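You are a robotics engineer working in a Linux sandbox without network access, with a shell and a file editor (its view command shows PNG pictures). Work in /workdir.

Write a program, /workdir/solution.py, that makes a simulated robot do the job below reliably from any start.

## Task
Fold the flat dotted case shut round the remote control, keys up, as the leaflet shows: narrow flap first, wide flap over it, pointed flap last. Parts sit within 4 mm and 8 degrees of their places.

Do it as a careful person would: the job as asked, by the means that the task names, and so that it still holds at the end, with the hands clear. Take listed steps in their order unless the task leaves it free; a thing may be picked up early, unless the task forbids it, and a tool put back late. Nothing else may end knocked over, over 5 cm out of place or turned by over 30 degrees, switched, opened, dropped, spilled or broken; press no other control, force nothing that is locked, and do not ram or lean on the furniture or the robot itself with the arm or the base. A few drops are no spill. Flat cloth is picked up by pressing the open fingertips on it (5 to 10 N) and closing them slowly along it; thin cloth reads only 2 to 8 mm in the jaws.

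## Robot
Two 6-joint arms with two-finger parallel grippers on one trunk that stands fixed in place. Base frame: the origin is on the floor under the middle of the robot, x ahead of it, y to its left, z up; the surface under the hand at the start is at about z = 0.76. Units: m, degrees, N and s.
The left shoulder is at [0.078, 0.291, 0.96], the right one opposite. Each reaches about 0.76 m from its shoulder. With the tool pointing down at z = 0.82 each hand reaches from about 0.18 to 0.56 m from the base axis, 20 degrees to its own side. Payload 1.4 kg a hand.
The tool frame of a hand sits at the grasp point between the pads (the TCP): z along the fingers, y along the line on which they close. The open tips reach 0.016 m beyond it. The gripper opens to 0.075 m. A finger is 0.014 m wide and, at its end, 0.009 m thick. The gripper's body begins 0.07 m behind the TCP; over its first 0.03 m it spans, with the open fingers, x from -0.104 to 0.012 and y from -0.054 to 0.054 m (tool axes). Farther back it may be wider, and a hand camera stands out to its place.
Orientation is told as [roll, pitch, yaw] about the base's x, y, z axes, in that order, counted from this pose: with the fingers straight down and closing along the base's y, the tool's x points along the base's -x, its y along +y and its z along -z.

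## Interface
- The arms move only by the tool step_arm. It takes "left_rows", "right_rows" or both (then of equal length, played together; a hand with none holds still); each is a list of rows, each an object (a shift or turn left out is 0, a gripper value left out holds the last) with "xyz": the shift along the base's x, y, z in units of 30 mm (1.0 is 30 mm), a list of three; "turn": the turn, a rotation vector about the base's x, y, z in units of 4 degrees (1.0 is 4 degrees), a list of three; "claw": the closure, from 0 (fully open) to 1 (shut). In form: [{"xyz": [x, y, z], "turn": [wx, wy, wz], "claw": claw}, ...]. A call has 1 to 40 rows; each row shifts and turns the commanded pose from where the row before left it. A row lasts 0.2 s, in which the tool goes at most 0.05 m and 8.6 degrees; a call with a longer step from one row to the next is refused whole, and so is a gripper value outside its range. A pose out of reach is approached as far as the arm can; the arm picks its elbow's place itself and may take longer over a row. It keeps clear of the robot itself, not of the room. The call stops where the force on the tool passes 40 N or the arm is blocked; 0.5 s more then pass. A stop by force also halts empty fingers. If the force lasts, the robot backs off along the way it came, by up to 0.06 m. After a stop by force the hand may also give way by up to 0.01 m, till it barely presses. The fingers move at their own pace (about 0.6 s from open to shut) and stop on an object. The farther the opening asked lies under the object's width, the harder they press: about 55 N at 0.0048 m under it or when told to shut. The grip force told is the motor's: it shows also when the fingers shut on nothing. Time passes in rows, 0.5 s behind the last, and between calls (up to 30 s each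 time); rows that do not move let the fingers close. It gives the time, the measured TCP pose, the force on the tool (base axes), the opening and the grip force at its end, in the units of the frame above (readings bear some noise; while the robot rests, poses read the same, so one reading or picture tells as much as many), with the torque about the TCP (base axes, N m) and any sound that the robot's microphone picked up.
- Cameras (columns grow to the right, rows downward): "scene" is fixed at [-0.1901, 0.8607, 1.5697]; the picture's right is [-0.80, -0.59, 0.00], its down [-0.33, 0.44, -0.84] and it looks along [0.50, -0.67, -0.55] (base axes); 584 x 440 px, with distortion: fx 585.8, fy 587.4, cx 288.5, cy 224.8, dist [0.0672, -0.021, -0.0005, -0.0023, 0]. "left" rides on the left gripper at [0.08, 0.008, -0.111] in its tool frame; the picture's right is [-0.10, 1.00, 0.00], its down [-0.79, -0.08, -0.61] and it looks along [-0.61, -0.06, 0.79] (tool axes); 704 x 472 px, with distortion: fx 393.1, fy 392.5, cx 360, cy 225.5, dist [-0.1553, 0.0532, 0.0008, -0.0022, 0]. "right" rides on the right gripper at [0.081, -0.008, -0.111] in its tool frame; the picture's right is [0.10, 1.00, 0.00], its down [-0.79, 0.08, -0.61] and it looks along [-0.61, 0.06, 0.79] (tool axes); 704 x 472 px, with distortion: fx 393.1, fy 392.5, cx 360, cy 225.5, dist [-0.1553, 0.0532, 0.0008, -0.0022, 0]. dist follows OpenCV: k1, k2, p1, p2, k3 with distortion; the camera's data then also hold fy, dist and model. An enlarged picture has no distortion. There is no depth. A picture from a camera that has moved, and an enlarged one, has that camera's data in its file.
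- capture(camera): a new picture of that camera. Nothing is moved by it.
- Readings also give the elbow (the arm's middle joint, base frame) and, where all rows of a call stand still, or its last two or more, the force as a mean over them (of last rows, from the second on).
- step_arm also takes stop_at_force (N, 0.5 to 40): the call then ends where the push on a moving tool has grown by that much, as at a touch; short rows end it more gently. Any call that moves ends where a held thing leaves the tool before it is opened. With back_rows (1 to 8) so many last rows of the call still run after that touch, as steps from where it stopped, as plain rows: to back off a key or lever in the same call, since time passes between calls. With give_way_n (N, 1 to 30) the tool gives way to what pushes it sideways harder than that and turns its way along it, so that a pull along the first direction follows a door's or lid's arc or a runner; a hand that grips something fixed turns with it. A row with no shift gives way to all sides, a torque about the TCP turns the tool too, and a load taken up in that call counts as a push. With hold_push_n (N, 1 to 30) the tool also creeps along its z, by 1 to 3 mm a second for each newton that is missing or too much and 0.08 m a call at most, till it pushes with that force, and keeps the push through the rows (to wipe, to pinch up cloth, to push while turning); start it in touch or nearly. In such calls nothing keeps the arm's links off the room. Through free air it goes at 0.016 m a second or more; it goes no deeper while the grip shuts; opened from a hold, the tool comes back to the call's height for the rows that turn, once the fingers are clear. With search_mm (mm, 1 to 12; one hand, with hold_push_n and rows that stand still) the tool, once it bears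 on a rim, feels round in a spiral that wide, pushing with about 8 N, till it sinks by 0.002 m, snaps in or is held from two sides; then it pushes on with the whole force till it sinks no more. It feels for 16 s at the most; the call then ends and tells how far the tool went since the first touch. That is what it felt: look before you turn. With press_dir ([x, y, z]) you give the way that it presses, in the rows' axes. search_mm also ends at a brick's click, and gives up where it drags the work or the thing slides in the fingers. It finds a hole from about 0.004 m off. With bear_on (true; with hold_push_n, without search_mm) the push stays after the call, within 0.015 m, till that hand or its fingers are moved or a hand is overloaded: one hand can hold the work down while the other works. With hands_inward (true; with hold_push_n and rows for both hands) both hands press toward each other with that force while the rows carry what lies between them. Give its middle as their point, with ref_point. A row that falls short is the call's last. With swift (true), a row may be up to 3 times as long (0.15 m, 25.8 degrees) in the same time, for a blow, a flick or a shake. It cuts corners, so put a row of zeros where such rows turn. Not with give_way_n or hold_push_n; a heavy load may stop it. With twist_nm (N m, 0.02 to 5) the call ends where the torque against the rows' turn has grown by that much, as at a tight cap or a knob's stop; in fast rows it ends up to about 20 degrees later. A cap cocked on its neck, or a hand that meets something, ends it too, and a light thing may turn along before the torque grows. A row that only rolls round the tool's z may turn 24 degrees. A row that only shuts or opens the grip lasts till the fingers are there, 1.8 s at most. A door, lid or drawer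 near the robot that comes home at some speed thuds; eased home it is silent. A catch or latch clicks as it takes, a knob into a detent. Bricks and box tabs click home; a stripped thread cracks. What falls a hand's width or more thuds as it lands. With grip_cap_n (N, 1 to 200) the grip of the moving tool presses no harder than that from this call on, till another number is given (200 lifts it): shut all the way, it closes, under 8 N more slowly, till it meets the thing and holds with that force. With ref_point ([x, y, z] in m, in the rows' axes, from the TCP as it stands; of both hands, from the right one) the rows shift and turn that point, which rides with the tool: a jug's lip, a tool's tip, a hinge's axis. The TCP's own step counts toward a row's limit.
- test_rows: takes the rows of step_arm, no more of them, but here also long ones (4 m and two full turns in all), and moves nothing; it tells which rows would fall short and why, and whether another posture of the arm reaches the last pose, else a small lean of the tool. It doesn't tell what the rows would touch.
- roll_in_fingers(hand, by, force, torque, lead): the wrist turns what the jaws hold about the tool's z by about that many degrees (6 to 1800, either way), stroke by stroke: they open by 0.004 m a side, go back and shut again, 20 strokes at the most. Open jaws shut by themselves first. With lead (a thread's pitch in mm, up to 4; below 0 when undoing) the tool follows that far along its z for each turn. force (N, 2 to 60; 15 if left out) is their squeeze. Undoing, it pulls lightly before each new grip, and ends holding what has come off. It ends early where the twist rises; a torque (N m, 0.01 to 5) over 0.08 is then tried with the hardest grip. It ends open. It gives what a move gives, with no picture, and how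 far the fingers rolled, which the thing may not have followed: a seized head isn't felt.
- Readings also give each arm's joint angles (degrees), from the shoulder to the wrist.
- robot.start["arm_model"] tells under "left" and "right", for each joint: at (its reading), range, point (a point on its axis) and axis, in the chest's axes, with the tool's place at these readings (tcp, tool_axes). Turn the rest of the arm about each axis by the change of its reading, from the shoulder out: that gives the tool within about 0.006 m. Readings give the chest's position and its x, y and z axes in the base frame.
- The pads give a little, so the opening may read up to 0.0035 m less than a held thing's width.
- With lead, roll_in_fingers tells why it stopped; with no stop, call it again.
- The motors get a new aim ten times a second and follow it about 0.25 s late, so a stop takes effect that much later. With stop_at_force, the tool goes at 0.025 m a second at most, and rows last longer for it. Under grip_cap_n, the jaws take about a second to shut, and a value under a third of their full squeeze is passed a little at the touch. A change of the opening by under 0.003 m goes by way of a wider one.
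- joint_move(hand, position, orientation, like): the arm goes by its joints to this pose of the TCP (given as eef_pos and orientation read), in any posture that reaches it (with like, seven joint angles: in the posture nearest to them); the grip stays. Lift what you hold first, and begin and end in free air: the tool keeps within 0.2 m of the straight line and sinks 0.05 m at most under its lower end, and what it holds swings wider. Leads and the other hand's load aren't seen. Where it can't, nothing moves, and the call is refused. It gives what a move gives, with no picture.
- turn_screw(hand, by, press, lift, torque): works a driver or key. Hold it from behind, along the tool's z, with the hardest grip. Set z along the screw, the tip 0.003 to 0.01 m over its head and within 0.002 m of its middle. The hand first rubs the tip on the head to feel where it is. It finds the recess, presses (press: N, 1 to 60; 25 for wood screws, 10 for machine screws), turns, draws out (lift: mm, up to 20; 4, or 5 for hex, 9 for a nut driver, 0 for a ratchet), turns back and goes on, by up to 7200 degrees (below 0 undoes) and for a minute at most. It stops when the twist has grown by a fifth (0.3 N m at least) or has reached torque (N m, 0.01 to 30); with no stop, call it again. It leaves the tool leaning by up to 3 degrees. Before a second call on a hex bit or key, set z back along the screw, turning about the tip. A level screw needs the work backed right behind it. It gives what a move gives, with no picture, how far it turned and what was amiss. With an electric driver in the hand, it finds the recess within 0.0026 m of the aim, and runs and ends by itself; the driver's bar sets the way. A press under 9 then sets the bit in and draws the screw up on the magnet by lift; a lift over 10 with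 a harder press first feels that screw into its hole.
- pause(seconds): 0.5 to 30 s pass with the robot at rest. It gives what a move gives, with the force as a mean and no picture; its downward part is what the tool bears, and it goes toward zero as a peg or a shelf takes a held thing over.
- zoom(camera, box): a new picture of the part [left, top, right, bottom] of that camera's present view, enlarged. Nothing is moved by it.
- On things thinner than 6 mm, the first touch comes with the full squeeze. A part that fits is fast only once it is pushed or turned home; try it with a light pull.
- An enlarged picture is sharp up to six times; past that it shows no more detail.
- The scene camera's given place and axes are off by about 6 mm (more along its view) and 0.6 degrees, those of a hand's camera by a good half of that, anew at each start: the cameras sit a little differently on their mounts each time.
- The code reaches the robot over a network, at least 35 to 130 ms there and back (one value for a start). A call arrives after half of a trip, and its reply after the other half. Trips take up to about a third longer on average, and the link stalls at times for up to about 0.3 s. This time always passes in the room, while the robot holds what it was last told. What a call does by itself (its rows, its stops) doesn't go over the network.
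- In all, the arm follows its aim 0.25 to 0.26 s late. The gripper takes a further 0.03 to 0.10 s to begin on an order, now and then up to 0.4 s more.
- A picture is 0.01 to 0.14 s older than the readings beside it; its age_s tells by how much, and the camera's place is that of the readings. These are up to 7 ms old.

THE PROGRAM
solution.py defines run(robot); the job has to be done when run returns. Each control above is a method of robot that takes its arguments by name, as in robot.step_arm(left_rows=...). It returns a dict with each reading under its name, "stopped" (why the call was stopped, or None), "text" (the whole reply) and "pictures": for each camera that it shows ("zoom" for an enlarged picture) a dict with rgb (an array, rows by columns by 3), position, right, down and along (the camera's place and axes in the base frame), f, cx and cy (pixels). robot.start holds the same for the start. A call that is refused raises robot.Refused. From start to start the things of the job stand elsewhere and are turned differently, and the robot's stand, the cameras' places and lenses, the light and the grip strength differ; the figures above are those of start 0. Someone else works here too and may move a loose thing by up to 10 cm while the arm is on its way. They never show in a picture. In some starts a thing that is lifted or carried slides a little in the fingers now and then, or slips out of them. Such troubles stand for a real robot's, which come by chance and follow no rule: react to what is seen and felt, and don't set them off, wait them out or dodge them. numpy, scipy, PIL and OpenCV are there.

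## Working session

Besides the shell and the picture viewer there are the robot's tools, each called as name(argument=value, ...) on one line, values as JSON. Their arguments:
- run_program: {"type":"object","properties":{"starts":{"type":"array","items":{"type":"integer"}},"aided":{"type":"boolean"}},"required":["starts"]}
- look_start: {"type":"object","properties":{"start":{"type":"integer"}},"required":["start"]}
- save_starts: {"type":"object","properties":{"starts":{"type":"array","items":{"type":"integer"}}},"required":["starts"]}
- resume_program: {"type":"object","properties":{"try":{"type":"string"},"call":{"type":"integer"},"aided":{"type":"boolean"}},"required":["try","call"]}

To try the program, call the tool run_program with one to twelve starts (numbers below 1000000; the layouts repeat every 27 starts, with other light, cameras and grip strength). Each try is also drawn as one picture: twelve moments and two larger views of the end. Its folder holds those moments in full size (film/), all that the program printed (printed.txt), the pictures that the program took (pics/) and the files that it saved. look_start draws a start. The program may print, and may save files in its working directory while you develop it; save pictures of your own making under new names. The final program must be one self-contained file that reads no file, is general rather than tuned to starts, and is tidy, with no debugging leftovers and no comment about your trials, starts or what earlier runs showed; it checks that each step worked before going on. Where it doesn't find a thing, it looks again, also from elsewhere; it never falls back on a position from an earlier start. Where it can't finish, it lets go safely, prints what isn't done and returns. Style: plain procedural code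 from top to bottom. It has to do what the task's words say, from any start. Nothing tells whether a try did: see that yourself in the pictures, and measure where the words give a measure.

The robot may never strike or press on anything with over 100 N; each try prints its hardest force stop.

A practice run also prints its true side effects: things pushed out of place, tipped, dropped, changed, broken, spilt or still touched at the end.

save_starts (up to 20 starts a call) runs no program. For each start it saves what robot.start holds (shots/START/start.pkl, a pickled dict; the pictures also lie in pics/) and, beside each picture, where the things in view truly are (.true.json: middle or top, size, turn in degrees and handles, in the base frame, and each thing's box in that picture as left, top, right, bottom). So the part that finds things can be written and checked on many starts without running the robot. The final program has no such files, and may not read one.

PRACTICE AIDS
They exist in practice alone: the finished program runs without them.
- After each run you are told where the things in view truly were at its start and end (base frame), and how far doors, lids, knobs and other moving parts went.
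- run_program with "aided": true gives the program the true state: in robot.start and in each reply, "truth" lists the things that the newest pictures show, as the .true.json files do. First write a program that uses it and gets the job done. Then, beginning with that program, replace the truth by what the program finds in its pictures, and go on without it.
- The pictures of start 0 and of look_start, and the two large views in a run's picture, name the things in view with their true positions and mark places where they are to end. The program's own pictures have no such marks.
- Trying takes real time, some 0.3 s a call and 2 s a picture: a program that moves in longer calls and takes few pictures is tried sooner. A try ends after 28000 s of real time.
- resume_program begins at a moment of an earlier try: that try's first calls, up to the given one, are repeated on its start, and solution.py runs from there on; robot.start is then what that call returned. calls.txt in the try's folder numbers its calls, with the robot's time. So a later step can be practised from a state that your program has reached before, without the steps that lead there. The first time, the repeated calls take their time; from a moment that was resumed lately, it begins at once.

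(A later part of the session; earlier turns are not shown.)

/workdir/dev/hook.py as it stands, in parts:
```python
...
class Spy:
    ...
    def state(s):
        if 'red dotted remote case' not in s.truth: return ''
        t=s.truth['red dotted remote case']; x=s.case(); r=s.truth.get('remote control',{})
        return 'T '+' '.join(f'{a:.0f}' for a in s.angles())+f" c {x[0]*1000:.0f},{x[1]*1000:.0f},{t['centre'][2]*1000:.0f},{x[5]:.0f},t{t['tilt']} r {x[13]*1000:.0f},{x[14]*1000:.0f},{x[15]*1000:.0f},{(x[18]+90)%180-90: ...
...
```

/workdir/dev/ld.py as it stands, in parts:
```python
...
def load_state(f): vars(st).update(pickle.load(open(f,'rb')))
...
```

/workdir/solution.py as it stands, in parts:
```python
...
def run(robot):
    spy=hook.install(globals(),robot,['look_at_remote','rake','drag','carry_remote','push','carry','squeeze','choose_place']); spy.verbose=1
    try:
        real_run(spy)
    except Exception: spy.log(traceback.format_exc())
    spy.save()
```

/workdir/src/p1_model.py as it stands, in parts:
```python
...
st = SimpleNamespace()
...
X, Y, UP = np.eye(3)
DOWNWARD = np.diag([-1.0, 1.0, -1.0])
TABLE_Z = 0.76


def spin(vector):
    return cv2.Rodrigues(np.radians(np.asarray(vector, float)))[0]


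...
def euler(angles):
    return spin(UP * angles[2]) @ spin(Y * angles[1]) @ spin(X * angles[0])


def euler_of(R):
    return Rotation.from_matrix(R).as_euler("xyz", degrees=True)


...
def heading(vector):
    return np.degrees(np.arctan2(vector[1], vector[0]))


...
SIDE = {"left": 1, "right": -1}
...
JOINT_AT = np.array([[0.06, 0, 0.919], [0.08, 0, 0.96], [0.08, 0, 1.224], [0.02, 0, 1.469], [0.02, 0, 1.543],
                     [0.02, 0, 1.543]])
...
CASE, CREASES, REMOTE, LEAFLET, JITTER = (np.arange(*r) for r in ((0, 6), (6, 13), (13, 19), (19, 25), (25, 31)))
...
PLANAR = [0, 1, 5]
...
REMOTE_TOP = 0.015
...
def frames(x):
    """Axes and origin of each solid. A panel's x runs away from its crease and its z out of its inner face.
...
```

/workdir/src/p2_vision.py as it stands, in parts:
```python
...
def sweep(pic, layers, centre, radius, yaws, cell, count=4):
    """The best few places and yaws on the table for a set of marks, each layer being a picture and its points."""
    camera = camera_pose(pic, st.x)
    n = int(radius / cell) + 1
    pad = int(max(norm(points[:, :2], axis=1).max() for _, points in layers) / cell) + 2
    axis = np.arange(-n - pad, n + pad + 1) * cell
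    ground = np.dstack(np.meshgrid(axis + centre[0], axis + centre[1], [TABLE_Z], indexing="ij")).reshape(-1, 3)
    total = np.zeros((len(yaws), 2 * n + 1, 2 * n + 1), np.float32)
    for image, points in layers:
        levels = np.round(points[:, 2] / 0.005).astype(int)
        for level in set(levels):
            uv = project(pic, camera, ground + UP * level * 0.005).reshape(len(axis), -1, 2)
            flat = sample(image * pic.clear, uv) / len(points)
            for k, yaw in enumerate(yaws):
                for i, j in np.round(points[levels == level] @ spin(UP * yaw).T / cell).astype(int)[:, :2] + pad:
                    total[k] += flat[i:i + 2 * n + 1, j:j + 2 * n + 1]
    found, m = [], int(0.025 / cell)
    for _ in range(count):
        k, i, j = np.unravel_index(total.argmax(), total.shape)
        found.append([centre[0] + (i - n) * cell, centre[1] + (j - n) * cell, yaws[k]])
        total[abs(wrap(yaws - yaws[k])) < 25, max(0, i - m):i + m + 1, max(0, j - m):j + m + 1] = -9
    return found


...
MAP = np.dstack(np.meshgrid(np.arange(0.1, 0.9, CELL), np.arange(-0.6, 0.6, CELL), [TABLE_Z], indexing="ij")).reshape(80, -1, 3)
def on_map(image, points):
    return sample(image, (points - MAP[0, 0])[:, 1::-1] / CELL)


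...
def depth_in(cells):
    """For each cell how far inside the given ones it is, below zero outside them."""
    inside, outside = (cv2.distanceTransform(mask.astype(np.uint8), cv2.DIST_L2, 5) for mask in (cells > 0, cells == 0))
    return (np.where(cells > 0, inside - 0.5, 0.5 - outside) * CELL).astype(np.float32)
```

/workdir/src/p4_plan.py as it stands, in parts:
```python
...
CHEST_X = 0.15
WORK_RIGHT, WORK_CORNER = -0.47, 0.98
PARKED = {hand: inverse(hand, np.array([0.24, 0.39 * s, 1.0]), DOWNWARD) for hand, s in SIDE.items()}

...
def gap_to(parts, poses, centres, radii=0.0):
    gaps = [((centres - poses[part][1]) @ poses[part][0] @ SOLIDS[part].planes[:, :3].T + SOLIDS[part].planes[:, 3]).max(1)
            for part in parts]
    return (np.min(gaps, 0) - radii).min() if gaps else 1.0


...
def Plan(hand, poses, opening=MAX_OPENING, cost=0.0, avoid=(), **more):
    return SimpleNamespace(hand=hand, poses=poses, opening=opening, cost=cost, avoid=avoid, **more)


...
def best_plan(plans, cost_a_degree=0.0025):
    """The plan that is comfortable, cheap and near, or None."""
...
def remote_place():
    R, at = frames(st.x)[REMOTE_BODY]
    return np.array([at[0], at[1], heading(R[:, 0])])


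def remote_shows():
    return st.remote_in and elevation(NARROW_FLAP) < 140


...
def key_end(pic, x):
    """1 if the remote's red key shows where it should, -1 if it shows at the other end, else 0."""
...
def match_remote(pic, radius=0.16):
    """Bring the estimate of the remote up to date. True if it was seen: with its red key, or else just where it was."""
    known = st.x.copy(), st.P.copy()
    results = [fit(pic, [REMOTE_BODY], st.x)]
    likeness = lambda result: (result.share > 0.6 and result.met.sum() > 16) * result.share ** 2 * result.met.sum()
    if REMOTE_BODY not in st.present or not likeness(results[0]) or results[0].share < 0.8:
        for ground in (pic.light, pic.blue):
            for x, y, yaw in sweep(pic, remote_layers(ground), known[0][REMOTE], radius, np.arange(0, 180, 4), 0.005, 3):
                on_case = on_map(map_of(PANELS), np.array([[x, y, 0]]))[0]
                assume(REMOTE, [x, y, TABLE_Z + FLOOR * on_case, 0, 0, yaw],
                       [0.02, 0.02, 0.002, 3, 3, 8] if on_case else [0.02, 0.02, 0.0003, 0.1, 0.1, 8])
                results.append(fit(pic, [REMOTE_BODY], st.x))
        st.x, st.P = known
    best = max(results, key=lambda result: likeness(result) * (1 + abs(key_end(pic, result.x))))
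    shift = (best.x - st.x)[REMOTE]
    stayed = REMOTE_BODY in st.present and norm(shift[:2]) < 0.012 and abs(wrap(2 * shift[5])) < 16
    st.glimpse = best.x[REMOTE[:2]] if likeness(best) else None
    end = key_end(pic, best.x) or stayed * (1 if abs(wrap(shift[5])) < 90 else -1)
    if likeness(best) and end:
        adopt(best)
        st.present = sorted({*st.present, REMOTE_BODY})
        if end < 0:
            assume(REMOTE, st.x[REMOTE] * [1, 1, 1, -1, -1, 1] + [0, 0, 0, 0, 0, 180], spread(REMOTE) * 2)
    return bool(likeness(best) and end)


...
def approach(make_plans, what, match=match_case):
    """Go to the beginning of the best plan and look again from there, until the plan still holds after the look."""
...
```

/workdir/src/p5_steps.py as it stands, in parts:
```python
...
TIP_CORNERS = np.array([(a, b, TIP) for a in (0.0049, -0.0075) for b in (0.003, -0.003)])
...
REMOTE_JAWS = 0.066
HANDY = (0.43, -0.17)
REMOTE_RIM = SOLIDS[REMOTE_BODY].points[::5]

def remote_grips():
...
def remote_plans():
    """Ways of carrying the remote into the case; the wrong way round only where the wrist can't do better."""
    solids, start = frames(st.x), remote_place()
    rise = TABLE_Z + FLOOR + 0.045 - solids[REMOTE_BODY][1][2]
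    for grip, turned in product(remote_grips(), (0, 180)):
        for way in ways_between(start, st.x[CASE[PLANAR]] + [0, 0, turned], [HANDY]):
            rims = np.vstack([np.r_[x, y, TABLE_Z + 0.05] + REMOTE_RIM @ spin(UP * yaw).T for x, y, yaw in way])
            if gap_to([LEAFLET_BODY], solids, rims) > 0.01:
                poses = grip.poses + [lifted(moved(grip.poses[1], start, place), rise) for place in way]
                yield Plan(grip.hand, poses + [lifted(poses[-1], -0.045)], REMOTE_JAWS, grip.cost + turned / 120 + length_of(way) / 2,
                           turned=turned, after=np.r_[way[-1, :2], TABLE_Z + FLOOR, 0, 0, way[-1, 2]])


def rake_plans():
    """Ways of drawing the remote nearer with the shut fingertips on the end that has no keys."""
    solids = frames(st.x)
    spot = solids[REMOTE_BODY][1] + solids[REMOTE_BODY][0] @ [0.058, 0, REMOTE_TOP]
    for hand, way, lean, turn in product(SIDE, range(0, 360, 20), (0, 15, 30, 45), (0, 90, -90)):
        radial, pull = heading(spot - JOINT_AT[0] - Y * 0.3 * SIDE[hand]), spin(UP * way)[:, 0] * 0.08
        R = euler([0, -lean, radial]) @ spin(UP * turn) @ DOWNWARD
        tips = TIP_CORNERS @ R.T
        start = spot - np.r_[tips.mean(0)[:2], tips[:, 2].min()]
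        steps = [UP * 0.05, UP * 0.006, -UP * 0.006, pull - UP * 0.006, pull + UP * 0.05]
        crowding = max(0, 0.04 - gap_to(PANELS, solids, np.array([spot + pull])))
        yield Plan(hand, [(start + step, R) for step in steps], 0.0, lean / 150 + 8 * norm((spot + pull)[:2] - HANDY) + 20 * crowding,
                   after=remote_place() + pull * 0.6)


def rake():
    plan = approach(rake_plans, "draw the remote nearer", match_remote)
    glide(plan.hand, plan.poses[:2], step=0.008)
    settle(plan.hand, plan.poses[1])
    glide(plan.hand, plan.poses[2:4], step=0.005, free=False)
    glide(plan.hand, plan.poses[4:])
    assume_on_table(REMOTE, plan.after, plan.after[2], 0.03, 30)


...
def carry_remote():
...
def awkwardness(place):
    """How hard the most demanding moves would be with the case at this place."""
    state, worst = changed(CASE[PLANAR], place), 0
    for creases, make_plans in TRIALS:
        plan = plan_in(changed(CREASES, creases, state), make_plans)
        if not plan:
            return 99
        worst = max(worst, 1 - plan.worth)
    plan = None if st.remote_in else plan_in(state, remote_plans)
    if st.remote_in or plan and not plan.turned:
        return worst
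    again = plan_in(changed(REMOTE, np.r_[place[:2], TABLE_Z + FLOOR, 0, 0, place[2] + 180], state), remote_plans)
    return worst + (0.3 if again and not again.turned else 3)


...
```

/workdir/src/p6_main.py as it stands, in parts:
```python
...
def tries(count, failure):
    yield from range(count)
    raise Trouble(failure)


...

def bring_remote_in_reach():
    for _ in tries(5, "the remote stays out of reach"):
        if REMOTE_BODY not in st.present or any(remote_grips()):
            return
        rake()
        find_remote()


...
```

```bash
cd /workdir; ls runs | tail; cat dev/table.py dev/data.py dev/mont.py; nproc
```

```text
018_start23
019_start23
020_start23
021_start23
022_start23
023_start23
024_start0
024_start1
025_start0
025_start1
import json,pickle,numpy as np,glob,sys
def truth(s):
    d={}
    for c in ['scene','left','right']:
        for t in json.load(open(f'/workdir/shots/{s}/pics/000_{c}.true.json'))['things']:
            d.setdefault(t['name'],t)
    return d
if __name__=='__main__':
  for s in range(40):
    d=truth(s); st=pickle.load(open(f'shots/{s}/start.pkl','rb'))
    cn=[k for k in d if k.endswith('remote case')]
    c=d[cn[0]] if cn else None
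    r=d.get('remote control'); l=d.get('leaflet')
    def ang(n):
        if n not in d or c is None: return None
        v=np.array(d[n]['centre'])-c['centre']; return round(np.degrees(np.arctan2(v[1],v[0])))
    print(s,cn[0][:-12] if cn else None,c and (c['centre'],c['size']),'head',ang('remote case head end'),'wide',ang('remote case wide side'),'| R',r and (r['centre'][:2],r['size'],r['yaw']),'| L',l and (l['centre'][:2],l['yaw']),'|',st['left_eef_pos'],st['right_eef_pos'],np.round(st['pictures']['scene']['position'],2))
import sys; sys.path.insert(0,'/workdir/dev')
from lib import *; import vis, glob
from mont import mont
NAMES=['narrow side','narrow flap','wide side','wide flap','short end','head end','pointed flap']
def true_x(tr):
    t=tr['red dotted remote case']; c=np.array(t['centre']); y=t['yaw']
    ys=[];
    for n,o in(('narrow flap',-90),('wide flap',90),('pointed flap',0),('head end',0),('short end',180),('narrow side',-90),('wide side',90)):
        if 'remote case '+n in tr:
            a=np.array(tr['remote case '+n]['pivot'])-c; ys.append((np.degrees(np.arctan2(a[1],a[0]))-o,np.linalg.norm(a)))
    ys.sort(key=lambda e:-e[1])
    if ys and abs(wrap(ys[0][0]-y))>90: y=wrap(y+180)
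    x=np.zeros(19); x[:3]=c[0],c[1],0.76; x[5]=y
    x[6:13]=[tr.get('remote case '+n,{}).get('now',13.5) for n in NAMES]
    if 'remote control' in tr:
        r=tr['remote control']; x[13:16]=(np.array(r['centre'])-[0,0,0.0085]-x[:3])@rz(y); x[18]=wrap(r['yaw']+90-y)
    return x
def load(f):
    d=pickle.load(open(f,'rb')); h=d['cam']; pic=d['pic']
    if h in('left','right'):
        d['p']=np.array(d['last'][h+'_eef_pos']); d['R']=ori2R(d['last'][h+'_orientation']); d['q']=np.array(d['last'][h+'_joint angles'])[[0,1,3,4,5,6]]
        pic['mask']=vis.gripper_mask(pic,d['p'],d['R'],d['last'][h+'_grip_width'])
    return d
import sys,cv2,numpy as np
def mont(imgs,cols,w,labels=None):
    out=[]
    h=None
    for i,im in enumerate(imgs):
        if isinstance(im,str): im=cv2.imread(im)
        if h is None: h=int(im.shape[0]*w/im.shape[1])
        s=min(w/im.shape[1],h/im.shape[0])
        im2=cv2.resize(im,None,fx=s,fy=s,interpolation=cv2.INTER_AREA if s<1 else cv2.INTER_CUBIC)
        c=np.zeros((h,w,3),np.uint8); c[:min(h,im2.shape[0]),:min(w,im2.shape[1])]=im2[:h,:w]
        if labels: cv2.putText(c,str(labels[i]),(4,16),0,0.55,(0,0,0),3);cv2.putText(c,str(labels[i]),(4,16),0,0.55,(0,255,255),1)
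        out.append(c)
    while len(out)%cols: out.append(np.zeros_like(out[0]))
    return np.vstack([np.hstack(out[i:i+cols]) for i in range(0,len(out),cols)])
if __name__=='__main__':
    import os
    cv2.imwrite(sys.argv[1],mont(sys.argv[4:],int(sys.argv[2]),int(sys.argv[3]),[os.path.basename(f)[:-4] for f in sys.argv[4:]]))
2
```

View /workdir/start0/pics/000_scene.png

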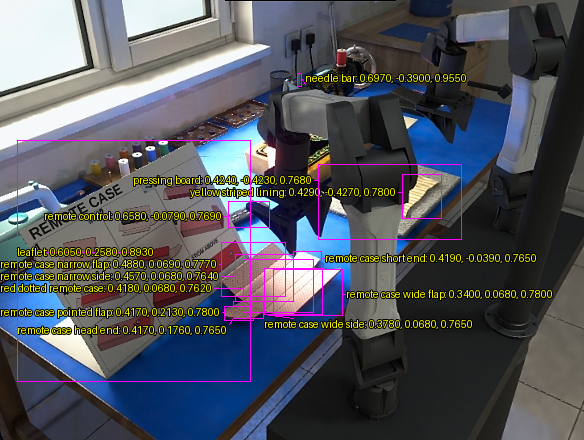

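```bash
cd /workdir; python3 - <<'EOF'
import re
def sub(f,a,b,n=1):
    s=open(f).read(); assert s.count(a)>=1,(f,a); open(f,'w').write(s.replace(a,b) if n==0 else s.replace(a,b,n))
sub('src/p2_vision.py','''    found, m = [], int(0.025 / cell)
''','''    x, y = np.meshgrid(centre[0] + axis[pad:-pad], centre[1] + axis[pad:-pad], indexing="ij")
    total[:, (x > WORK_FAR) | (y < WORK_RIGHT) | (x - y > WORK_CORNER)] = -9
    found, m = [], int(0.025 / cell)
''')
sub('src/p4_plan.py','''WORK_RIGHT, WORK_CORNER = -0.47, 0.98
''','')
sub('src/p1_model.py','''TABLE_Z = 0.76
''','''TABLE_Z = 0.76
WORK_FAR, WORK_RIGHT, WORK_CORNER = 0.78, -0.47, 0.98
''')
sub('src/p4_plan.py','''    likeness = lambda result: (result.share > 0.6 and result.met.sum() > 16) * result.share ** 2 * result.met.sum()
''','''
    def likeness(result):
        key = abs(key_end(pic, result.x))
        return (result.share > 0.6 - 0.15 * key and result.met.sum() > 16) * result.share ** 2 * result.met.sum() * (1 + key)

''')
sub('src/p4_plan.py','''    best = max(results, key=lambda result: likeness(result) * (1 + abs(key_end(pic, result.x))))
''','''    best = max(results, key=likeness)
''')
sub('src/p5_steps.py','''HANDY = (0.43, -0.17)
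''','''REMOTE_STOPS = list(product((0.34, 0.42), (-0.22, -0.1, 0.05)))
''')
sub('src/p5_steps.py','[HANDY]):','REMOTE_STOPS):')
s=open('src/p5_steps.py').read()
a=s.index('def rake_plans():'); b=s.index('def rake():')
s=s[:a]+'''def handy_spot():
    """A free spot near the remote that lies well within an arm's reach."""
    solids, spots = frames(st.x), MAP[20:50:2, 25:95:2].reshape(-1, 3)
    free = on_map(depth_in(cv2.morphologyEx(st.free, cv2.MORPH_CLOSE, np.ones((5, 5)))), spots)[:, 0]
    reach = np.min([norm((spots - JOINT_AT[0] - Y * 0.3 * s)[:, :2], axis=1) for s in SIDE.values()], axis=0)
    gaps = np.array([[gap_to(parts, solids, spot[None]) for parts in (PANELS, [LEAFLET_BODY])] for spot in spots])
    crowding = np.maximum(0, [0.06, 0.12, 0.06] - np.c_[gaps, free]).sum(1)
    return spots[(abs(reach - 0.38) + 2 * crowding + 0.4 * norm(spots - solids[REMOTE_BODY][1], axis=1)).argmin()]


def rake_plans(goal):
    """Ways of drawing the remote toward a spot with the shut fingertips on a part of its top that has no keys."""
    axes, middle = frames(st.x)[REMOTE_BODY]
    for hand, u, aside, lean, turn in product(SIDE, (0.058, -0.074), (0, 30, -30), (0, 15, 30, 40, 50), (0, 45, -45, 90, -90)):
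        spot = middle + axes @ [u, 0, REMOTE_TOP]
        pull = spin(UP * (heading(goal - middle) + aside))[:, 0] * np.clip(norm(goal - middle), 0.04, 0.1)
        R = euler([0, -lean, heading(spot - JOINT_AT[0] - Y * 0.3 * SIDE[hand])]) @ spin(UP * turn) @ DOWNWARD
        tips = TIP_CORNERS @ R.T
        start = spot - np.r_[tips.mean(0)[:2], tips[:, 2].min()]
        steps = [UP * 0.035, UP * 0.006, -UP * 0.006, pull - UP * 0.006, pull + UP * 0.04]
        yield Plan(hand, [(start + step, R) for step in steps], 0.0, lean / 150 + abs(aside) / 100 + 3 * norm(spot - goal),
                   PANELS, after=remote_place() + pull * 0.7)


'''+s[b:]
s=s.replace('''    plan = approach(rake_plans, "draw the remote nearer", match_remote)''','''    plan = approach(lambda: rake_plans(handy_spot()), "draw the remote nearer", match_remote)''')
s=s.replace('''    return worst + (0.3 if again and not again.turned else 3)''','''    return worst + (0.3 if again and not again.turned else 3) + 0.3 * (not plan)''')
open('src/p5_steps.py','w').write(s)
sub('src/p6_main.py','''def bring_remote_in_reach():
    for _ in tries(5, "the remote stays out of reach"):
        if REMOTE_BODY not in st.present or any(remote_grips()):
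            return''','''def bring_remote_in_reach(make_plans):
    for _ in tries(5, "the remote stays out of reach"):
        if REMOTE_BODY not in st.present or best_plan(make_plans()):
            return''')
sub('src/p6_main.py','''        bring_remote_in_reach()
        carry_remote()''','''        bring_remote_in_reach(remote_plans)
        carry_remote()''')
sub('src/p6_main.py','''    bring_remote_in_reach()
    place''','''    bring_remote_in_reach(remote_grips)
    place''')
EOF
cat > /tmp/t.py <<'EOF'
exec(open('/workdir/dev/ld.py').read())
import time
for r in ('025_start0','025_start1'):
    load_state(f'/workdir/runs/{r}/state.pkl')
    print(r, remote_place(), st.x[CASE[PLANAR]].round(3).tolist())
    t=time.time(); g=handy_spot(); print('spot',g.round(3).tolist(),time.time()-t)
    t=time.time(); p=best_plan(rake_plans(g)); print('rake',p and (p.hand,p.ease,p.cost,p.poses[1][0].round(3).tolist(),euler_of(p.poses[1][1]@DOWNWARD)),time.time()-t)
    t=time.time(); p=best_plan(remote_plans()); print('carry',p and (p.hand,p.ease,p.cost,p.turned),time.time()-t)
EOF
python3 /tmp/t.py
```

```text
025_start0 [ 0.7 -0.1 77. ] [0.43, 0.068, 90.257]Traceback (most recent call last):
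  File "/tmp/t.py", line 6, in <module>
    t=time.time(); g=handy_spot(); print('spot',g.round(3).tolist(),time.time()-t)
                     ~~~~~~~~~~^^
  File "/workdir/dev/all.py", line 1298, in handy_spot
    free = on_map(depth_in(cv2.morphologyEx(st.free, cv2.MORPH_CLOSE, np.ones((5, 5)))), spots)[:, 0]
           ~~~~~~~~~~~~~~~~~~~~~~~~~~~~~~~~~~~~~~~~~~~~~~~~~~~~~~~~~~~~~~~~~~~~~~~~~~~~~~~~~~~~^^^^^^
IndexError: too many indices for array: array is 1-dimensional, but 2 were indexed
```

```bash
cd /workdir; sed -i 's/np.ones((5, 5)))), spots)\[:, 0\]/np.ones((5, 5)))), spots)/' src/p5_steps.py; python3 /tmp/t.py
```

```text
025_start0 [ 0.7 -0.1 77. ] [0.43, 0.068, 90.257]
spot [0.42, -0.17, 0.76] 0.06830286979675293
rake ('right', 1, np.float64(0.9898401379185656), [0.648, -0.157, 0.798], array([-22.2, -20.7,  62.9])) 0.1931462287902832
carry None 0.03973221778869629
025_start1 [  0.5  -0.2 131. ] [0.466, 0.077, 224.509]
spot [0.42, -0.19, 0.76] 0.08053731918334961
rake ('right', 1, np.float64(0.2958494955687896), [0.43, -0.128, 0.797], array([ 0. ,  0. , 70.1])) 0.20596766471862793
carry ('right', np.float64(0.3204785815971114), np.float64(0.7446344661521622), 0) 0.6542501449584961
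```

run_program(starts=[0,1], aided=true)

```text
start 0: the program ran to its end; ended at 231 s after 81 calls; force stops 0; side effects: none; picture: runs/026_start0/film.png
truly, at the start (base frame, m): red dotted remote case middle [0.418, 0.068, 0.762], turned 90.0 degrees; remote control middle [0.658, -0.079, 0.769], turned 167.0 degrees; remote case wide flap middle [0.34, 0.068, 0.78], turned to 13.9 degrees (shut 90.0, open 0.0); remote case wide side middle [0.378, 0.068, 0.765], turned to 12.7 degrees (shut 90.0, open 0.0); remote case pointed flap middle [0.417, 0.213, 0.78], turned to 14.0 degrees (shut 90.0, open 0.0); remote case head end middle [0.417, 0.176, 0.765], turned to 13.5 degrees (shut 90.0, open 0.0); yellow striped lining middle [0.429, -0.427, 0.78]; pressing board middle [0.424, -0.423, 0.768], turned -89.0 degrees; remote case narrow side middle [0.457, 0.068, 0.764], turned to 13.1 degrees (shut 90.0, open 0.0); remote case narrow flap middle [0.488, 0.069, 0.777], turned to 13.9 degrees (shut 90.0, open 0.0); remote case short end middle [0.419, -0.039, 0.765], turned to 14.0 degrees (shut 90.0, open 0.0); leaflet middle [0.605, 0.258, 0.893], turned -88.0 degrees; needle bar middle [0.697, -0.39, 0.955], slid to 0.0 (shut -0.001, open 0.028)
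truly, at the end (base frame, m): red dotted remote case middle [0.398, -0.01, 0.762], turned 139.0 degrees; remote control middle [0.4, -0.011, 0.772], turned -132.0 degrees; remote case narrow flap middle [0.445, 0.043, 0.77], turned to 13.4 degrees (shut 90.0, open 0.0); remote case narrow side middle [0.424, 0.019, 0.763], turned to 4.6 degrees (shut 90.0, open 0.0); remote case head end middle [0.317, 0.062, 0.765], turned to 11.1 degrees (shut 90.0, open 0.0); remote case wide side middle [0.371, -0.04, 0.762], turned to 1.7 degrees (shut 90.0, open 0.0); remote case short end middle [0.478, -0.081, 0.765], turned to 13.9 degrees (shut 90.0, open 0.0); remote case pointed flap middle [0.289, 0.087, 0.778], turned to 13.8 degrees (shut 90.0, open 0.0); remote case wide flap middle [0.345, -0.071, 0.77], turned to 13.4 degrees (shut 90.0, open 0.0); leaflet middle [0.605, 0.258, 0.893], turned -88.0 degrees; yellow striped lining middle [0.429, -0.427, 0.78]; pressing board middle [0.424, -0.423, 0.768], turned -89.0 degrees
truly, parts that move: remote case wide flap turns from 90 (shut) to 0 (open) degrees: 13.9 at the start, 13.4 to 13.9 on the way, 13.4 at the end; remote case wide side turns from 90 (shut) to 0 (open) degrees: 12.7 at the start, 1.7 to 12.7 on the way, 1.7 at the end; remote case pointed flap turns from 90 (shut) to 0 (open) degrees: 14 at the start, 13.8 to 14 on the way, 13.8 at the end; remote case head end turns from 90 (shut) to 0 (open) degrees: 13.5 at the start, 11.1 to 13.5 on the way, 11.1 at the end; remote case narrow side turns from 90 (shut) to 0 (open) degrees: 13.1 at the start, 4.6 to 13.1 on the way, 4.6 at the end; remote case narrow flap turns from 90 (shut) to 0 (open) degrees: 13.9 at the start, 13.4 to 13.9 on the way,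 13.4 at the end; remote case short end turns from 90 (shut) to 0 (open) degrees: 14 at the start, 13.9 to 14 on the way, 13.9 at the end; needle bar slides from -1 (shut) to 28 (open) mm: 0 at the start, 0 to 0 on the way, 0 at the end

start 1: the program ran to its end; ended at 177 s after 77 calls; force stops 0; side effects: none; picture: runs/026_start1/film.png
truly, at the start (base frame, m): red dotted remote case middle [0.548, 0.14, 0.762], turned -139.0 degrees; remote control middle [0.474, -0.167, 0.769], turned -139.0 degrees; remote case pointed flap middle [0.439, 0.044, 0.78], turned to 14.0 degrees (shut 90.0, open 0.0); remote case head end middle [0.467, 0.068, 0.765], turned to 13.5 degrees (shut 90.0, open 0.0); yellow striped lining middle [0.101, -0.362, 0.78]; pressing board middle [0.101, -0.356, 0.768], turned -135.0 degrees; red dotted remote cover middle [0.361, -0.501, 0.831]; remote case narrow flap middle [0.503, 0.192, 0.777], turned to 13.9 degrees (shut 90.0, open 0.0); remote case wide flap middle [0.6, 0.081, 0.78], turned to 13.9 degrees (shut 90.0, open 0.0); remote case wide side middle [0.575, 0.11, 0.765], turned to 12.7 degrees (shut 90.0, open 0.0); remote case narrow side middle [0.523, 0.169, 0.764], turned to 13.1 degrees (shut 90.0, open 0.0); leaflet middle [0.706, -0.004, 0.893], turned -137.0 degrees
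truly, at the end (base frame, m): red dotted remote case middle [0.466, 0.079, 0.762], turned -134.0 degrees; remote control middle [0.465, 0.077, 0.772], turned -44.0 degrees; remote case narrow flap middle [0.416, 0.128, 0.776], turned to 13.6 degrees (shut 90.0, open 0.0); remote case narrow side middle [0.439, 0.106, 0.764], turned to 11.8 degrees (shut 90.0, open 0.0); needle bar middle [0.323, -0.521, 0.955], slid to 0.0 (shut -0.001, open 0.028); remote case wide side middle [0.495, 0.051, 0.763], turned to 4.9 degrees (shut 90.0, open 0.0); remote case short end middle [0.54, 0.156, 0.765], turned to 13.9 degrees (shut 90.0, open 0.0); foot pressure screw middle [0.336, -0.532, 1.018], turned to 120.0 degrees (shut 0.0, open 240.0); remote case head end middle [0.391, 0.001, 0.763], turned to 5.8 degrees (shut 90.0, open 0.0); remote case pointed flap middle [0.364, -0.027, 0.773], turned to 13.5 degrees (shut 90.0, open 0.0); presser foot middle [0.334, -0.531, 0.896], slid to 0.0022 (shut 0.0, open 0.011); remote case wide flap middle [0.524, 0.023, 0.773], turned to 13.3 degrees (shut 90.0, open 0.0); thread tension nut middle [0.376, -0.53, 0.912], turned to 120.0 degrees (shut 0.0, open 240.0); red dotted remote cover middle [0.361, -0.501, 0.831]; yellow striped lining middle [0.101, -0.362, 0.78]; sewing machine middle [0.223, -0.644, 0.913], turned to -0.0 degrees (shut 0.0, open 48.0)
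truly, parts that move: remote case pointed flap turns from 90 (shut) to 0 (open) degrees: 14 at the start, 13.5 to 14 on the way, 13.5 at the end; remote case head end turns from 90 (shut) to 0 (open) degrees: 13.5 at the start, 5.8 to 13.5 on the way, 5.8 at the end; remote case narrow flap turns from 90 (shut) to 0 (open) degrees: 13.9 at the start, 13.6 to 13.9 on the way, 13.6 at the end; remote case wide flap turns from 90 (shut) to 0 (open) degrees: 13.9 at the start, 13.3 to 13.9 on the way, 13.3 at the end; remote case wide side turns from 90 (shut) to 0 (open) degrees: 12.7 at the start, 4.9 to 12.7 on the way, 4.9 at the end; remote case narrow side turns from 90 (shut) to 0 (open) degrees: 13.1 at the start, 11.8 to 13.1 on the way, 11.8 at the end; sewing machine turns from 0 (shut) to 48 (open) degrees: -0 at the start, -0 to -0 on the way, -0 at the end; bed latch turns from 0 (shut) to 90 (open) degrees: 0 at the start, 0 to 0 on the way, 0 at the end
```

```bash
cd /workdir; dev/C 026_start0 | cut -c1-230 | tail -60; dev/C 026_start1 | cut -c1-230 | tail -45
```

```text
#42 case r None  mis 0.40 f1 E 13 12 13 14 13 14 14 c 432,69,90 r -175.6,-173.8,0.2,-13.1 | T 13 14 13 14 14 14 14 c 418,68,762,90,t0 r -180,-167,1,-24,t0
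#42 remote r True 0.87 n47  f1 E 13 12 13 14 13 14 14 c 432,69,90 r -182.3,-165.5,0.2,-24.3 | T 13 14 13 14 14 14 14 c 418,68,762,90,t0 r -180,-167,1,-24,t0
#42 t147 > choose_place
#42 t173 > drag [  0.4071  -0.0135 137.9108]
#45 case l True 0.80 n82 mis 0.08 f4 E 13 12 13 14 13 14 14 c 432,70,90 r -182.2,-165.7,0.1,-24.3 | T 13 14 13 14 14 14 14 c 418,68,762,90,t0 r -180,-167,1,-24,t0
   plan pull the case: left ease 1.00 cost 0.10 q [ 24.  42.  96.  42.  90. -66.]
  #49 l 5 T 13 14 12 14 14 12 14 c 417,68,762,91,t0 r -183,-165,1,-25,t0 F [-1.  0.  2.] w 56.4
  #50 l 27 T 13 14 3 14 14 11 14 c 398,-10,762,138,t1 r -207,-49,1,-72,t0 F [-0.  1. -1.] w 56.4
  #51 l 2 T 12 14 2 14 14 11 14 c 398,-10,762,138,t0 r -207,-49,1,-72,t0 F [0. 0. 1.] w 74.7
#54 case l True 0.80 n141 mis 0.06 f1 E 13 12 5 13 13 14 14 c 410,-9,138 r -209.0,-48.6,0.1,-72.2 | T 12 14 2 14 14 11 14 c 398,-10,762,138,t0 r -207,-49,1,-72,t0
#54 t225 > look_at_remote
#57 case r True 0.97 n58 mis 0.17 f4 E 13 12 5 13 13 14 14 c 411,-9,138 r -208.0,-47.8,0.0,-72.2 | T 12 14 2 14 14 11 14 c 398,-10,762,138,t0 r -207,-49,1,-72,t0
#57 remote r True 0.93 n50  f1 E 13 12 5 13 13 14 14 c 411,-9,138 r -207.9,-48.0,0.0,-72.2 | T 12 14 2 14 14 11 14 c 398,-10,762,138,t0 r -207,-49,1,-72,t0
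#57 t239 > carry_remote
#59 remote r True 0.89 n34  f1 E 13 12 5 13 13 14 14 c 411,-9,138 r -208.1,-48.0,-0.0,-72.2 | T 12 14 2 14 14 11 14 c 398,-10,762,138,t0 r -207,-49,1,-72,t0
   plan pick up the remote: right ease 0.05 cost 0.54 q [ 14.  62.  59.  35.  62. -47.]
  #64 r 25 T 12 14 2 14 14 11 14 c 398,-10,762,138,t0 r -4,-3,44,0,t1 F [ 0.  0. -0.] w 45.2
  #65 r 6 T 12 14 2 14 14 11 14 c 398,-10,762,138,t0 r -4,-1,13,1,t1 F [-2. -1. -2.] w 45.2
  #66 r 2 T 12 14 2 14 14 11 14 c 398,-10,762,138,t0 r -4,-1,14,0,t1 F [-1. -0. -0.] w 45.2
  #67 r 2 T 12 14 2 14 14 11 14 c 398,-10,762,138,t0 r -3,0,14,1,t1 F [-1.  0. -1.] w 45.2
  #70 r 4 T 12 14 2 14 14 11 14 c 398,-10,762,138,t0 r -3,0,5,0,t1 F [ 0. -0.  0.] w 45.2
  #73 r 2 T 12 13 2 14 14 11 14 c 398,-10,762,138,t0 r -3,0,5,0,t1 F [ 0. -1. -1.] w 45.2
  #74 r 3 T 12 13 2 14 14 11 14 c 398,-10,762,138,t0 r -2,-1,4,0,t1 F [ 1. -1.  2.] w 45.2
  #75 r 2 T 5 13 2 14 14 11 14 c 398,-10,762,139,t0 r -2,-1,4,-1,t0 F [-1. -1.  0.] w 58.5
  #76 r 7 T 5 13 2 13 14 11 14 c 398,-10,762,139,t0 r -2,-1,4,-1,t0 F [ 1. -1.  0.] w 58.5
#76 t287 > look_at_remote
#78 case r True 0.88 n141 mis 0.05 f1 E 6 11 3 12 13 12 14 c 411,-10,138 r 1.5,-0.1,3.1,0.1 | T 5 13 2 13 14 11 14 c 398,-10,762,139,t0 r -2,-1,4,-1,t0
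#78 remote r True 0.98 n52  f1 E 6 11 3 12 13 11 14 c 411,-10,138 r -0.6,-1.3,3.5,-0.2 | T 5 13 2 13 14 11 14 c 398,-10,762,139,t0 r -2,-1,4,-1,t0
#78 t292 > push narrow flap 74 0.012
Traceback (most recent call last):
  File "solution.py", line 7, in run
    real_run(spy)
    ~~~~~~~~^^^^^
  File "/workdir/dev/all.py", line 1543, in run
    fold()
    ~~~~^^
  File "/workdir/dev/all.py", line 1522, in fold
    raise_halfway(NARROW_FLAP)
    ~~~~~~~~~~~~~^^^^^^^^^^^^^
  File "/workdir/dev/all.py", line 1486, in raise_halfway
    push(flap, 74, 0.012)
    ~~~~^^^^^^^^^^^^^^^^^
  File "/workdir/dev/hook.py", line 41, in w
    return f(*a,**k)
  File "/workdir/dev/all.py", line 1103, in push
    plan = approach(lambda: push_plans(panel, *where, **how), "fold the " + NAME[panel])
  File "/workdir/dev/hook.py", line 60, in approach
    p=ap(mk,what,*(a or (g['match_case'],)))
  File "/workdir/dev/all.py", line 1034, in approach
    sure = match(take_picture(plan.hand)) is not False
           ~~~~~^^^^^^^^^^^^^^^^^^^^^^^^^
  File "/workdir/dev/hook.py", line 45, in w
    seen.clear(); seen['fits']=0; t0=time.time(); r=f(pic,*a,**k); res=seen.get('r'); ex=''
                                                    ~^^^^^^^^^^^^
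  File "/workdir/dev/all.py", line 915, in match_case
    parts, clues = PANELS + [REMOTE_BODY] * remote_shows(), colour_clues(pic)
                            ~~~~~~~~~~~~~~^~~~~~~~~~~~~~~~
TypeError: can't multiply sequence by non-int of type 'numpy.bool'


  #58 r 5 T 12 14 5 13 14 6 14 c 466,79,762,-134,t0 r 173,177,1,85,t0 F [ 0. -0.  1.] w 45.2
  #59 r 40 T 12 14 5 13 14 6 14 c 466,79,762,-134,t0 r 217,34,44,-18,t1 F [ 1.  1. -1.] w 45.2
  #60 r 31 T 12 14 5 13 14 6 14 c 466,79,762,-134,t0 r 6,2,44,0,t1 F [-2. -2. -2.] w 45.2
  #61 r 6 T 12 14 5 13 14 6 14 c 466,79,762,-134,t0 r 8,2,7,0,t2 F [-1.  0.  0.] w 45.2
  #62 r 2 T 12 14 5 13 14 6 14 c 466,79,762,-134,t0 r 9,1,9,0,t2 F [ 0. -1. -1.] w 45.2
  #63 r 2 T 12 14 5 13 14 6 14 c 466,79,762,-134,t0 r 6,3,11,0,t2 F [-1. -1. -0.] w 45.2
  #66 r 4 T 12 14 5 13 14 6 14 c 466,79,762,-134,t0 r 6,1,7,0,t2 F [-1. -1.  0.] w 45.2
  #67 r 2 T 12 14 5 13 14 6 14 c 466,79,762,-134,t0 r 6,1,8,0,t2 F [-1.  0. -1.] w 45.2
  #70 r 4 T 12 14 5 13 14 6 14 c 466,79,762,-134,t0 r 2,1,5,0,t1 F [2. 1. 1.] w 45.2
  #71 r 2 T 12 14 5 13 14 6 14 c 466,79,762,-134,t0 r 2,1,4,0,t0 F [0. 0. 1.] w 58.1
#72 t202 > look_at_remote
#74 case r True 0.84 n129 mis 0.03 f1 E 13 12 7 13 14 6 14 c 462,77,226 r 1.9,-0.3,3.0,0.1 | T 12 14 5 13 14 6 14 c 466,79,762,-134,t0 r 2,1,4,0,t0
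#74 remote r True 0.89 n34  f1 E 13 12 7 13 14 6 14 c 462,77,226 r 1.0,0.3,3.0,0.0 | T 12 14 5 13 14 6 14 c 466,79,762,-134,t0 r 2,1,4,0,t0
#74 t206 > push narrow flap 74 0.012
Traceback (most recent call last):
  File "solution.py", line 7, in run
    real_run(spy)
    ~~~~~~~~^^^^^
  File "/workdir/dev/all.py", line 1543, in run
    fold()
    ~~~~^^
  File "/workdir/dev/all.py", line 1522, in fold
    raise_halfway(NARROW_FLAP)
    ~~~~~~~~~~~~~^^^^^^^^^^^^^
  File "/workdir/dev/all.py", line 1486, in raise_halfway
    push(flap, 74, 0.012)
    ~~~~^^^^^^^^^^^^^^^^^
  File "/workdir/dev/hook.py", line 41, in w
    return f(*a,**k)
  File "/workdir/dev/all.py", line 1103, in push
    plan = approach(lambda: push_plans(panel, *where, **how), "fold the " + NAME[panel])
  File "/workdir/dev/hook.py", line 60, in approach
    p=ap(mk,what,*(a or (g['match_case'],)))
  File "/workdir/dev/all.py", line 1034, in approach
    sure = match(take_picture(plan.hand)) is not False
           ~~~~~^^^^^^^^^^^^^^^^^^^^^^^^^
  File "/workdir/dev/hook.py", line 45, in w
    seen.clear(); seen['fits']=0; t0=time.time(); r=f(pic,*a,**k); res=seen.get('r'); ex=''
                                                    ~^^^^^^^^^^^^
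  File "/workdir/dev/all.py", line 915, in match_case
    parts, clues = PANELS + [REMOTE_BODY] * remote_shows(), colour_clues(pic)
                            ~~~~~~~~~~~~~~^~~~~~~~~~~~~~~~
TypeError: can't multiply sequence by non-int of type 'numpy.bool'
```

```bash
cd /workdir; sed -i 's/    return st.remote_in and elevation(NARROW_FLAP) < 140/    return bool(st.remote_in and elevation(NARROW_FLAP) < 140)/' src/p4_plan.py
cat > dev/C <<'EOF'
#!/usr/bin/env python3
# compact log: dev/C prefix [from-pattern] ; drops move lines whose true state did not change
import sys,subprocess,re
t=subprocess.run(['/workdir/dev/L']+sys.argv[1:2],capture_output=True,text=True).stdout
last=None; L=t.split('\n'); print(L[0]); L=L[1:]
if len(sys.argv)>2:
    i=next((i for i,l in enumerate(L) if re.search(sys.argv[2],l)),0); L=L[i:]
if len(sys.argv)>3:
    i=next((i for i,l in enumerate(L) if re.search(sys.argv[3],l)),len(L)); L=L[:i+1]
for l in L:
    m=re.match(r'  #(\d+) ([lr]) (\d+) (T.*) F (.*)',l)
    if m:
        if m.group(4)==last: continue
        last=m.group(4)
    if l.startswith(('    ~','  File "/workdir/dev/hook','    ^')) or re.match(r'\s+[~^]+$',l): continue
    if ' | ' in l:
        a,b=l.split(' | '); l=a if b==last else l; last=b
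    print(l.replace(',762,',',').replace(',t0',''))
EOF
```

```text
(no output)
```

run_program(starts=[1,0], aided=true)

```text
start 1: the program ran to its end; ended at 204 s after 78 calls; force stops 0; side effects: none; picture: runs/027_start1/film.png
truly, at the start (base frame, m): red dotted remote case middle [0.548, 0.14, 0.762], turned -139.0 degrees; remote control middle [0.474, -0.167, 0.769], turned -139.0 degrees; remote case pointed flap middle [0.439, 0.044, 0.78], turned to 14.0 degrees (shut 90.0, open 0.0); remote case head end middle [0.467, 0.068, 0.765], turned to 13.5 degrees (shut 90.0, open 0.0); yellow striped lining middle [0.101, -0.362, 0.78]; pressing board middle [0.101, -0.356, 0.768], turned -135.0 degrees; red dotted remote cover middle [0.361, -0.501, 0.831]; remote case narrow flap middle [0.503, 0.192, 0.777], turned to 13.9 degrees (shut 90.0, open 0.0); remote case wide flap middle [0.6, 0.081, 0.78], turned to 13.9 degrees (shut 90.0, open 0.0); remote case wide side middle [0.575, 0.11, 0.765], turned to 12.7 degrees (shut 90.0, open 0.0); remote case narrow side middle [0.523, 0.169, 0.764], turned to 13.1 degrees (shut 90.0, open 0.0); leaflet middle [0.706, -0.004, 0.893], turned -137.0 degrees
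truly, at the end (base frame, m): red dotted remote case middle [0.469, 0.076, 0.762], turned -136.0 degrees; remote control middle [0.469, 0.074, 0.772], turned -45.0 degrees; remote case head end middle [0.391, 0.0, 0.764], turned to 10.2 degrees (shut 90.0, open 0.0); remote case narrow flap middle [0.443, 0.103, 0.8], turned to 60.5 degrees (shut 90.0, open 0.0); remote case pointed flap middle [0.364, -0.026, 0.777], turned to 13.5 degrees (shut 90.0, open 0.0); remote case narrow side middle [0.444, 0.101, 0.77], turned to 45.2 degrees (shut 90.0, open 0.0); remote case wide side middle [0.497, 0.047, 0.762], turned to 3.0 degrees (shut 90.0, open 0.0); remote case wide flap middle [0.525, 0.018, 0.771], turned to 13.4 degrees (shut 90.0, open 0.0); remote case short end middle [0.545, 0.15, 0.765], turned to 13.9 degrees (shut 90.0, open 0.0); leaflet middle [0.706, -0.004, 0.893], turned -137.0 degrees
truly, parts that move: remote case pointed flap turns from 90 (shut) to 0 (open) degrees: 14 at the start, 13.5 to 14 on the way, 13.5 at the end; remote case head end turns from 90 (shut) to 0 (open) degrees: 13.5 at the start, 10.2 to 13.5 on the way, 10.2 at the end; remote case narrow flap turns from 90 (shut) to 0 (open) degrees: 13.9 at the start, 13.7 to 70.8 on the way, 60.5 at the end; remote case wide flap turns from 90 (shut) to 0 (open) degrees: 13.9 at the start, 13.1 to 13.9 on the way, 13.4 at the end; remote case wide side turns from 90 (shut) to 0 (open) degrees: 12.7 at the start, 3 to 12.7 on the way, 3 at the end; remote case narrow side turns from 90 (shut) to 0 (open) degrees: 13.1 at the start, 10.4 to 45.8 on the way, 45.2 at the end; sewing machine turns from 0 (shut) to 48 (open) degrees: -0 at the start, -0 to -0 on the way, -0 at the end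; bed latch turns from 0 (shut) to 90 (open) degrees: 0 at the start, 0 to 0 on the way, 0 at the end

start 0: the program ran to its end; ended at 585 s after 198 calls; force stops 0; side effects: none; picture: runs/027_start0/film.png
truly, at the start (base frame, m): red dotted remote case middle [0.418, 0.068, 0.762], turned 90.0 degrees; remote control middle [0.658, -0.079, 0.769], turned 167.0 degrees; remote case wide flap middle [0.34, 0.068, 0.78], turned to 13.9 degrees (shut 90.0, open 0.0); remote case wide side middle [0.378, 0.068, 0.765], turned to 12.7 degrees (shut 90.0, open 0.0); remote case pointed flap middle [0.417, 0.213, 0.78], turned to 14.0 degrees (shut 90.0, open 0.0); remote case head end middle [0.417, 0.176, 0.765], turned to 13.5 degrees (shut 90.0, open 0.0); yellow striped lining middle [0.429, -0.427, 0.78]; pressing board middle [0.424, -0.423, 0.768], turned -89.0 degrees; remote case narrow side middle [0.457, 0.068, 0.764], turned to 13.1 degrees (shut 90.0, open 0.0); remote case narrow flap middle [0.488, 0.069, 0.777], turned to 13.9 degrees (shut 90.0, open 0.0); remote case short end middle [0.419, -0.039, 0.765], turned to 14.0 degrees (shut 90.0, open 0.0); leaflet middle [0.605, 0.258, 0.893], turned -88.0 degrees; needle bar middle [0.697, -0.39, 0.955], slid to 0.0 (shut -0.001, open 0.028)
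truly, at the end (base frame, m): red dotted remote case middle [0.403, 0.001, 0.762], turned 138.0 degrees; remote control middle [0.404, -0.001, 0.772], turned -133.0 degrees; remote case wide flap middle [0.395, -0.008, 0.813], turned to 23.3 degrees (shut 90.0, open 0.0); remote case narrow flap middle [0.427, 0.027, 0.799], turned to 63.4 degrees (shut 90.0, open 0.0); remote case pointed flap middle [0.294, 0.1, 0.775], turned to 12.9 degrees (shut 90.0, open 0.0); remote case head end middle [0.323, 0.074, 0.764], turned to 8.6 degrees (shut 90.0, open 0.0); remote case wide side middle [0.385, -0.018, 0.775], turned to 95.0 degrees (shut 90.0, open 0.0); remote case narrow side middle [0.426, 0.027, 0.77], turned to 46.2 degrees (shut 90.0, open 0.0); remote case short end middle [0.482, -0.071, 0.765], turned to 13.8 degrees (shut 90.0, open 0.0); yellow striped lining middle [0.429, -0.427, 0.78]; pressing board middle [0.424, -0.423, 0.768], turned -89.0 degrees; leaflet middle [0.605, 0.258, 0.893], turned -88.0 degrees
truly, parts that move: remote case wide flap turns from 90 (shut) to 0 (open) degrees: 13.9 at the start, 11.2 to 67.1 on the way, 23.3 at the end; remote case wide side turns from 90 (shut) to 0 (open) degrees: 12.7 at the start, -0.1 to 95 on the way, 95 at the end; remote case pointed flap turns from 90 (shut) to 0 (open) degrees: 14 at the start, 12.9 to 14 on the way, 12.9 at the end; remote case head end turns from 90 (shut) to 0 (open) degrees: 13.5 at the start, 8.6 to 13.5 on the way, 8.6 at the end; remote case narrow side turns from 90 (shut) to 0 (open) degrees: 13.1 at the start, -0.1 to 46.8 on the way, 46.2 at the end; remote case narrow flap turns from 90 (shut) to 0 (open) degrees: 13.9 at the start, 12.9 to 63.8 on the way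, 63.4 at the end; remote case short end turns from 90 (shut) to 0 (open) degrees: 14 at the start, 13.8 to 14 on the way, 13.8 at the end; needle bar slides from -1 (shut) to 28 (open) mm: 0 at the start, 0 to 0 on the way, 0 at the end
```

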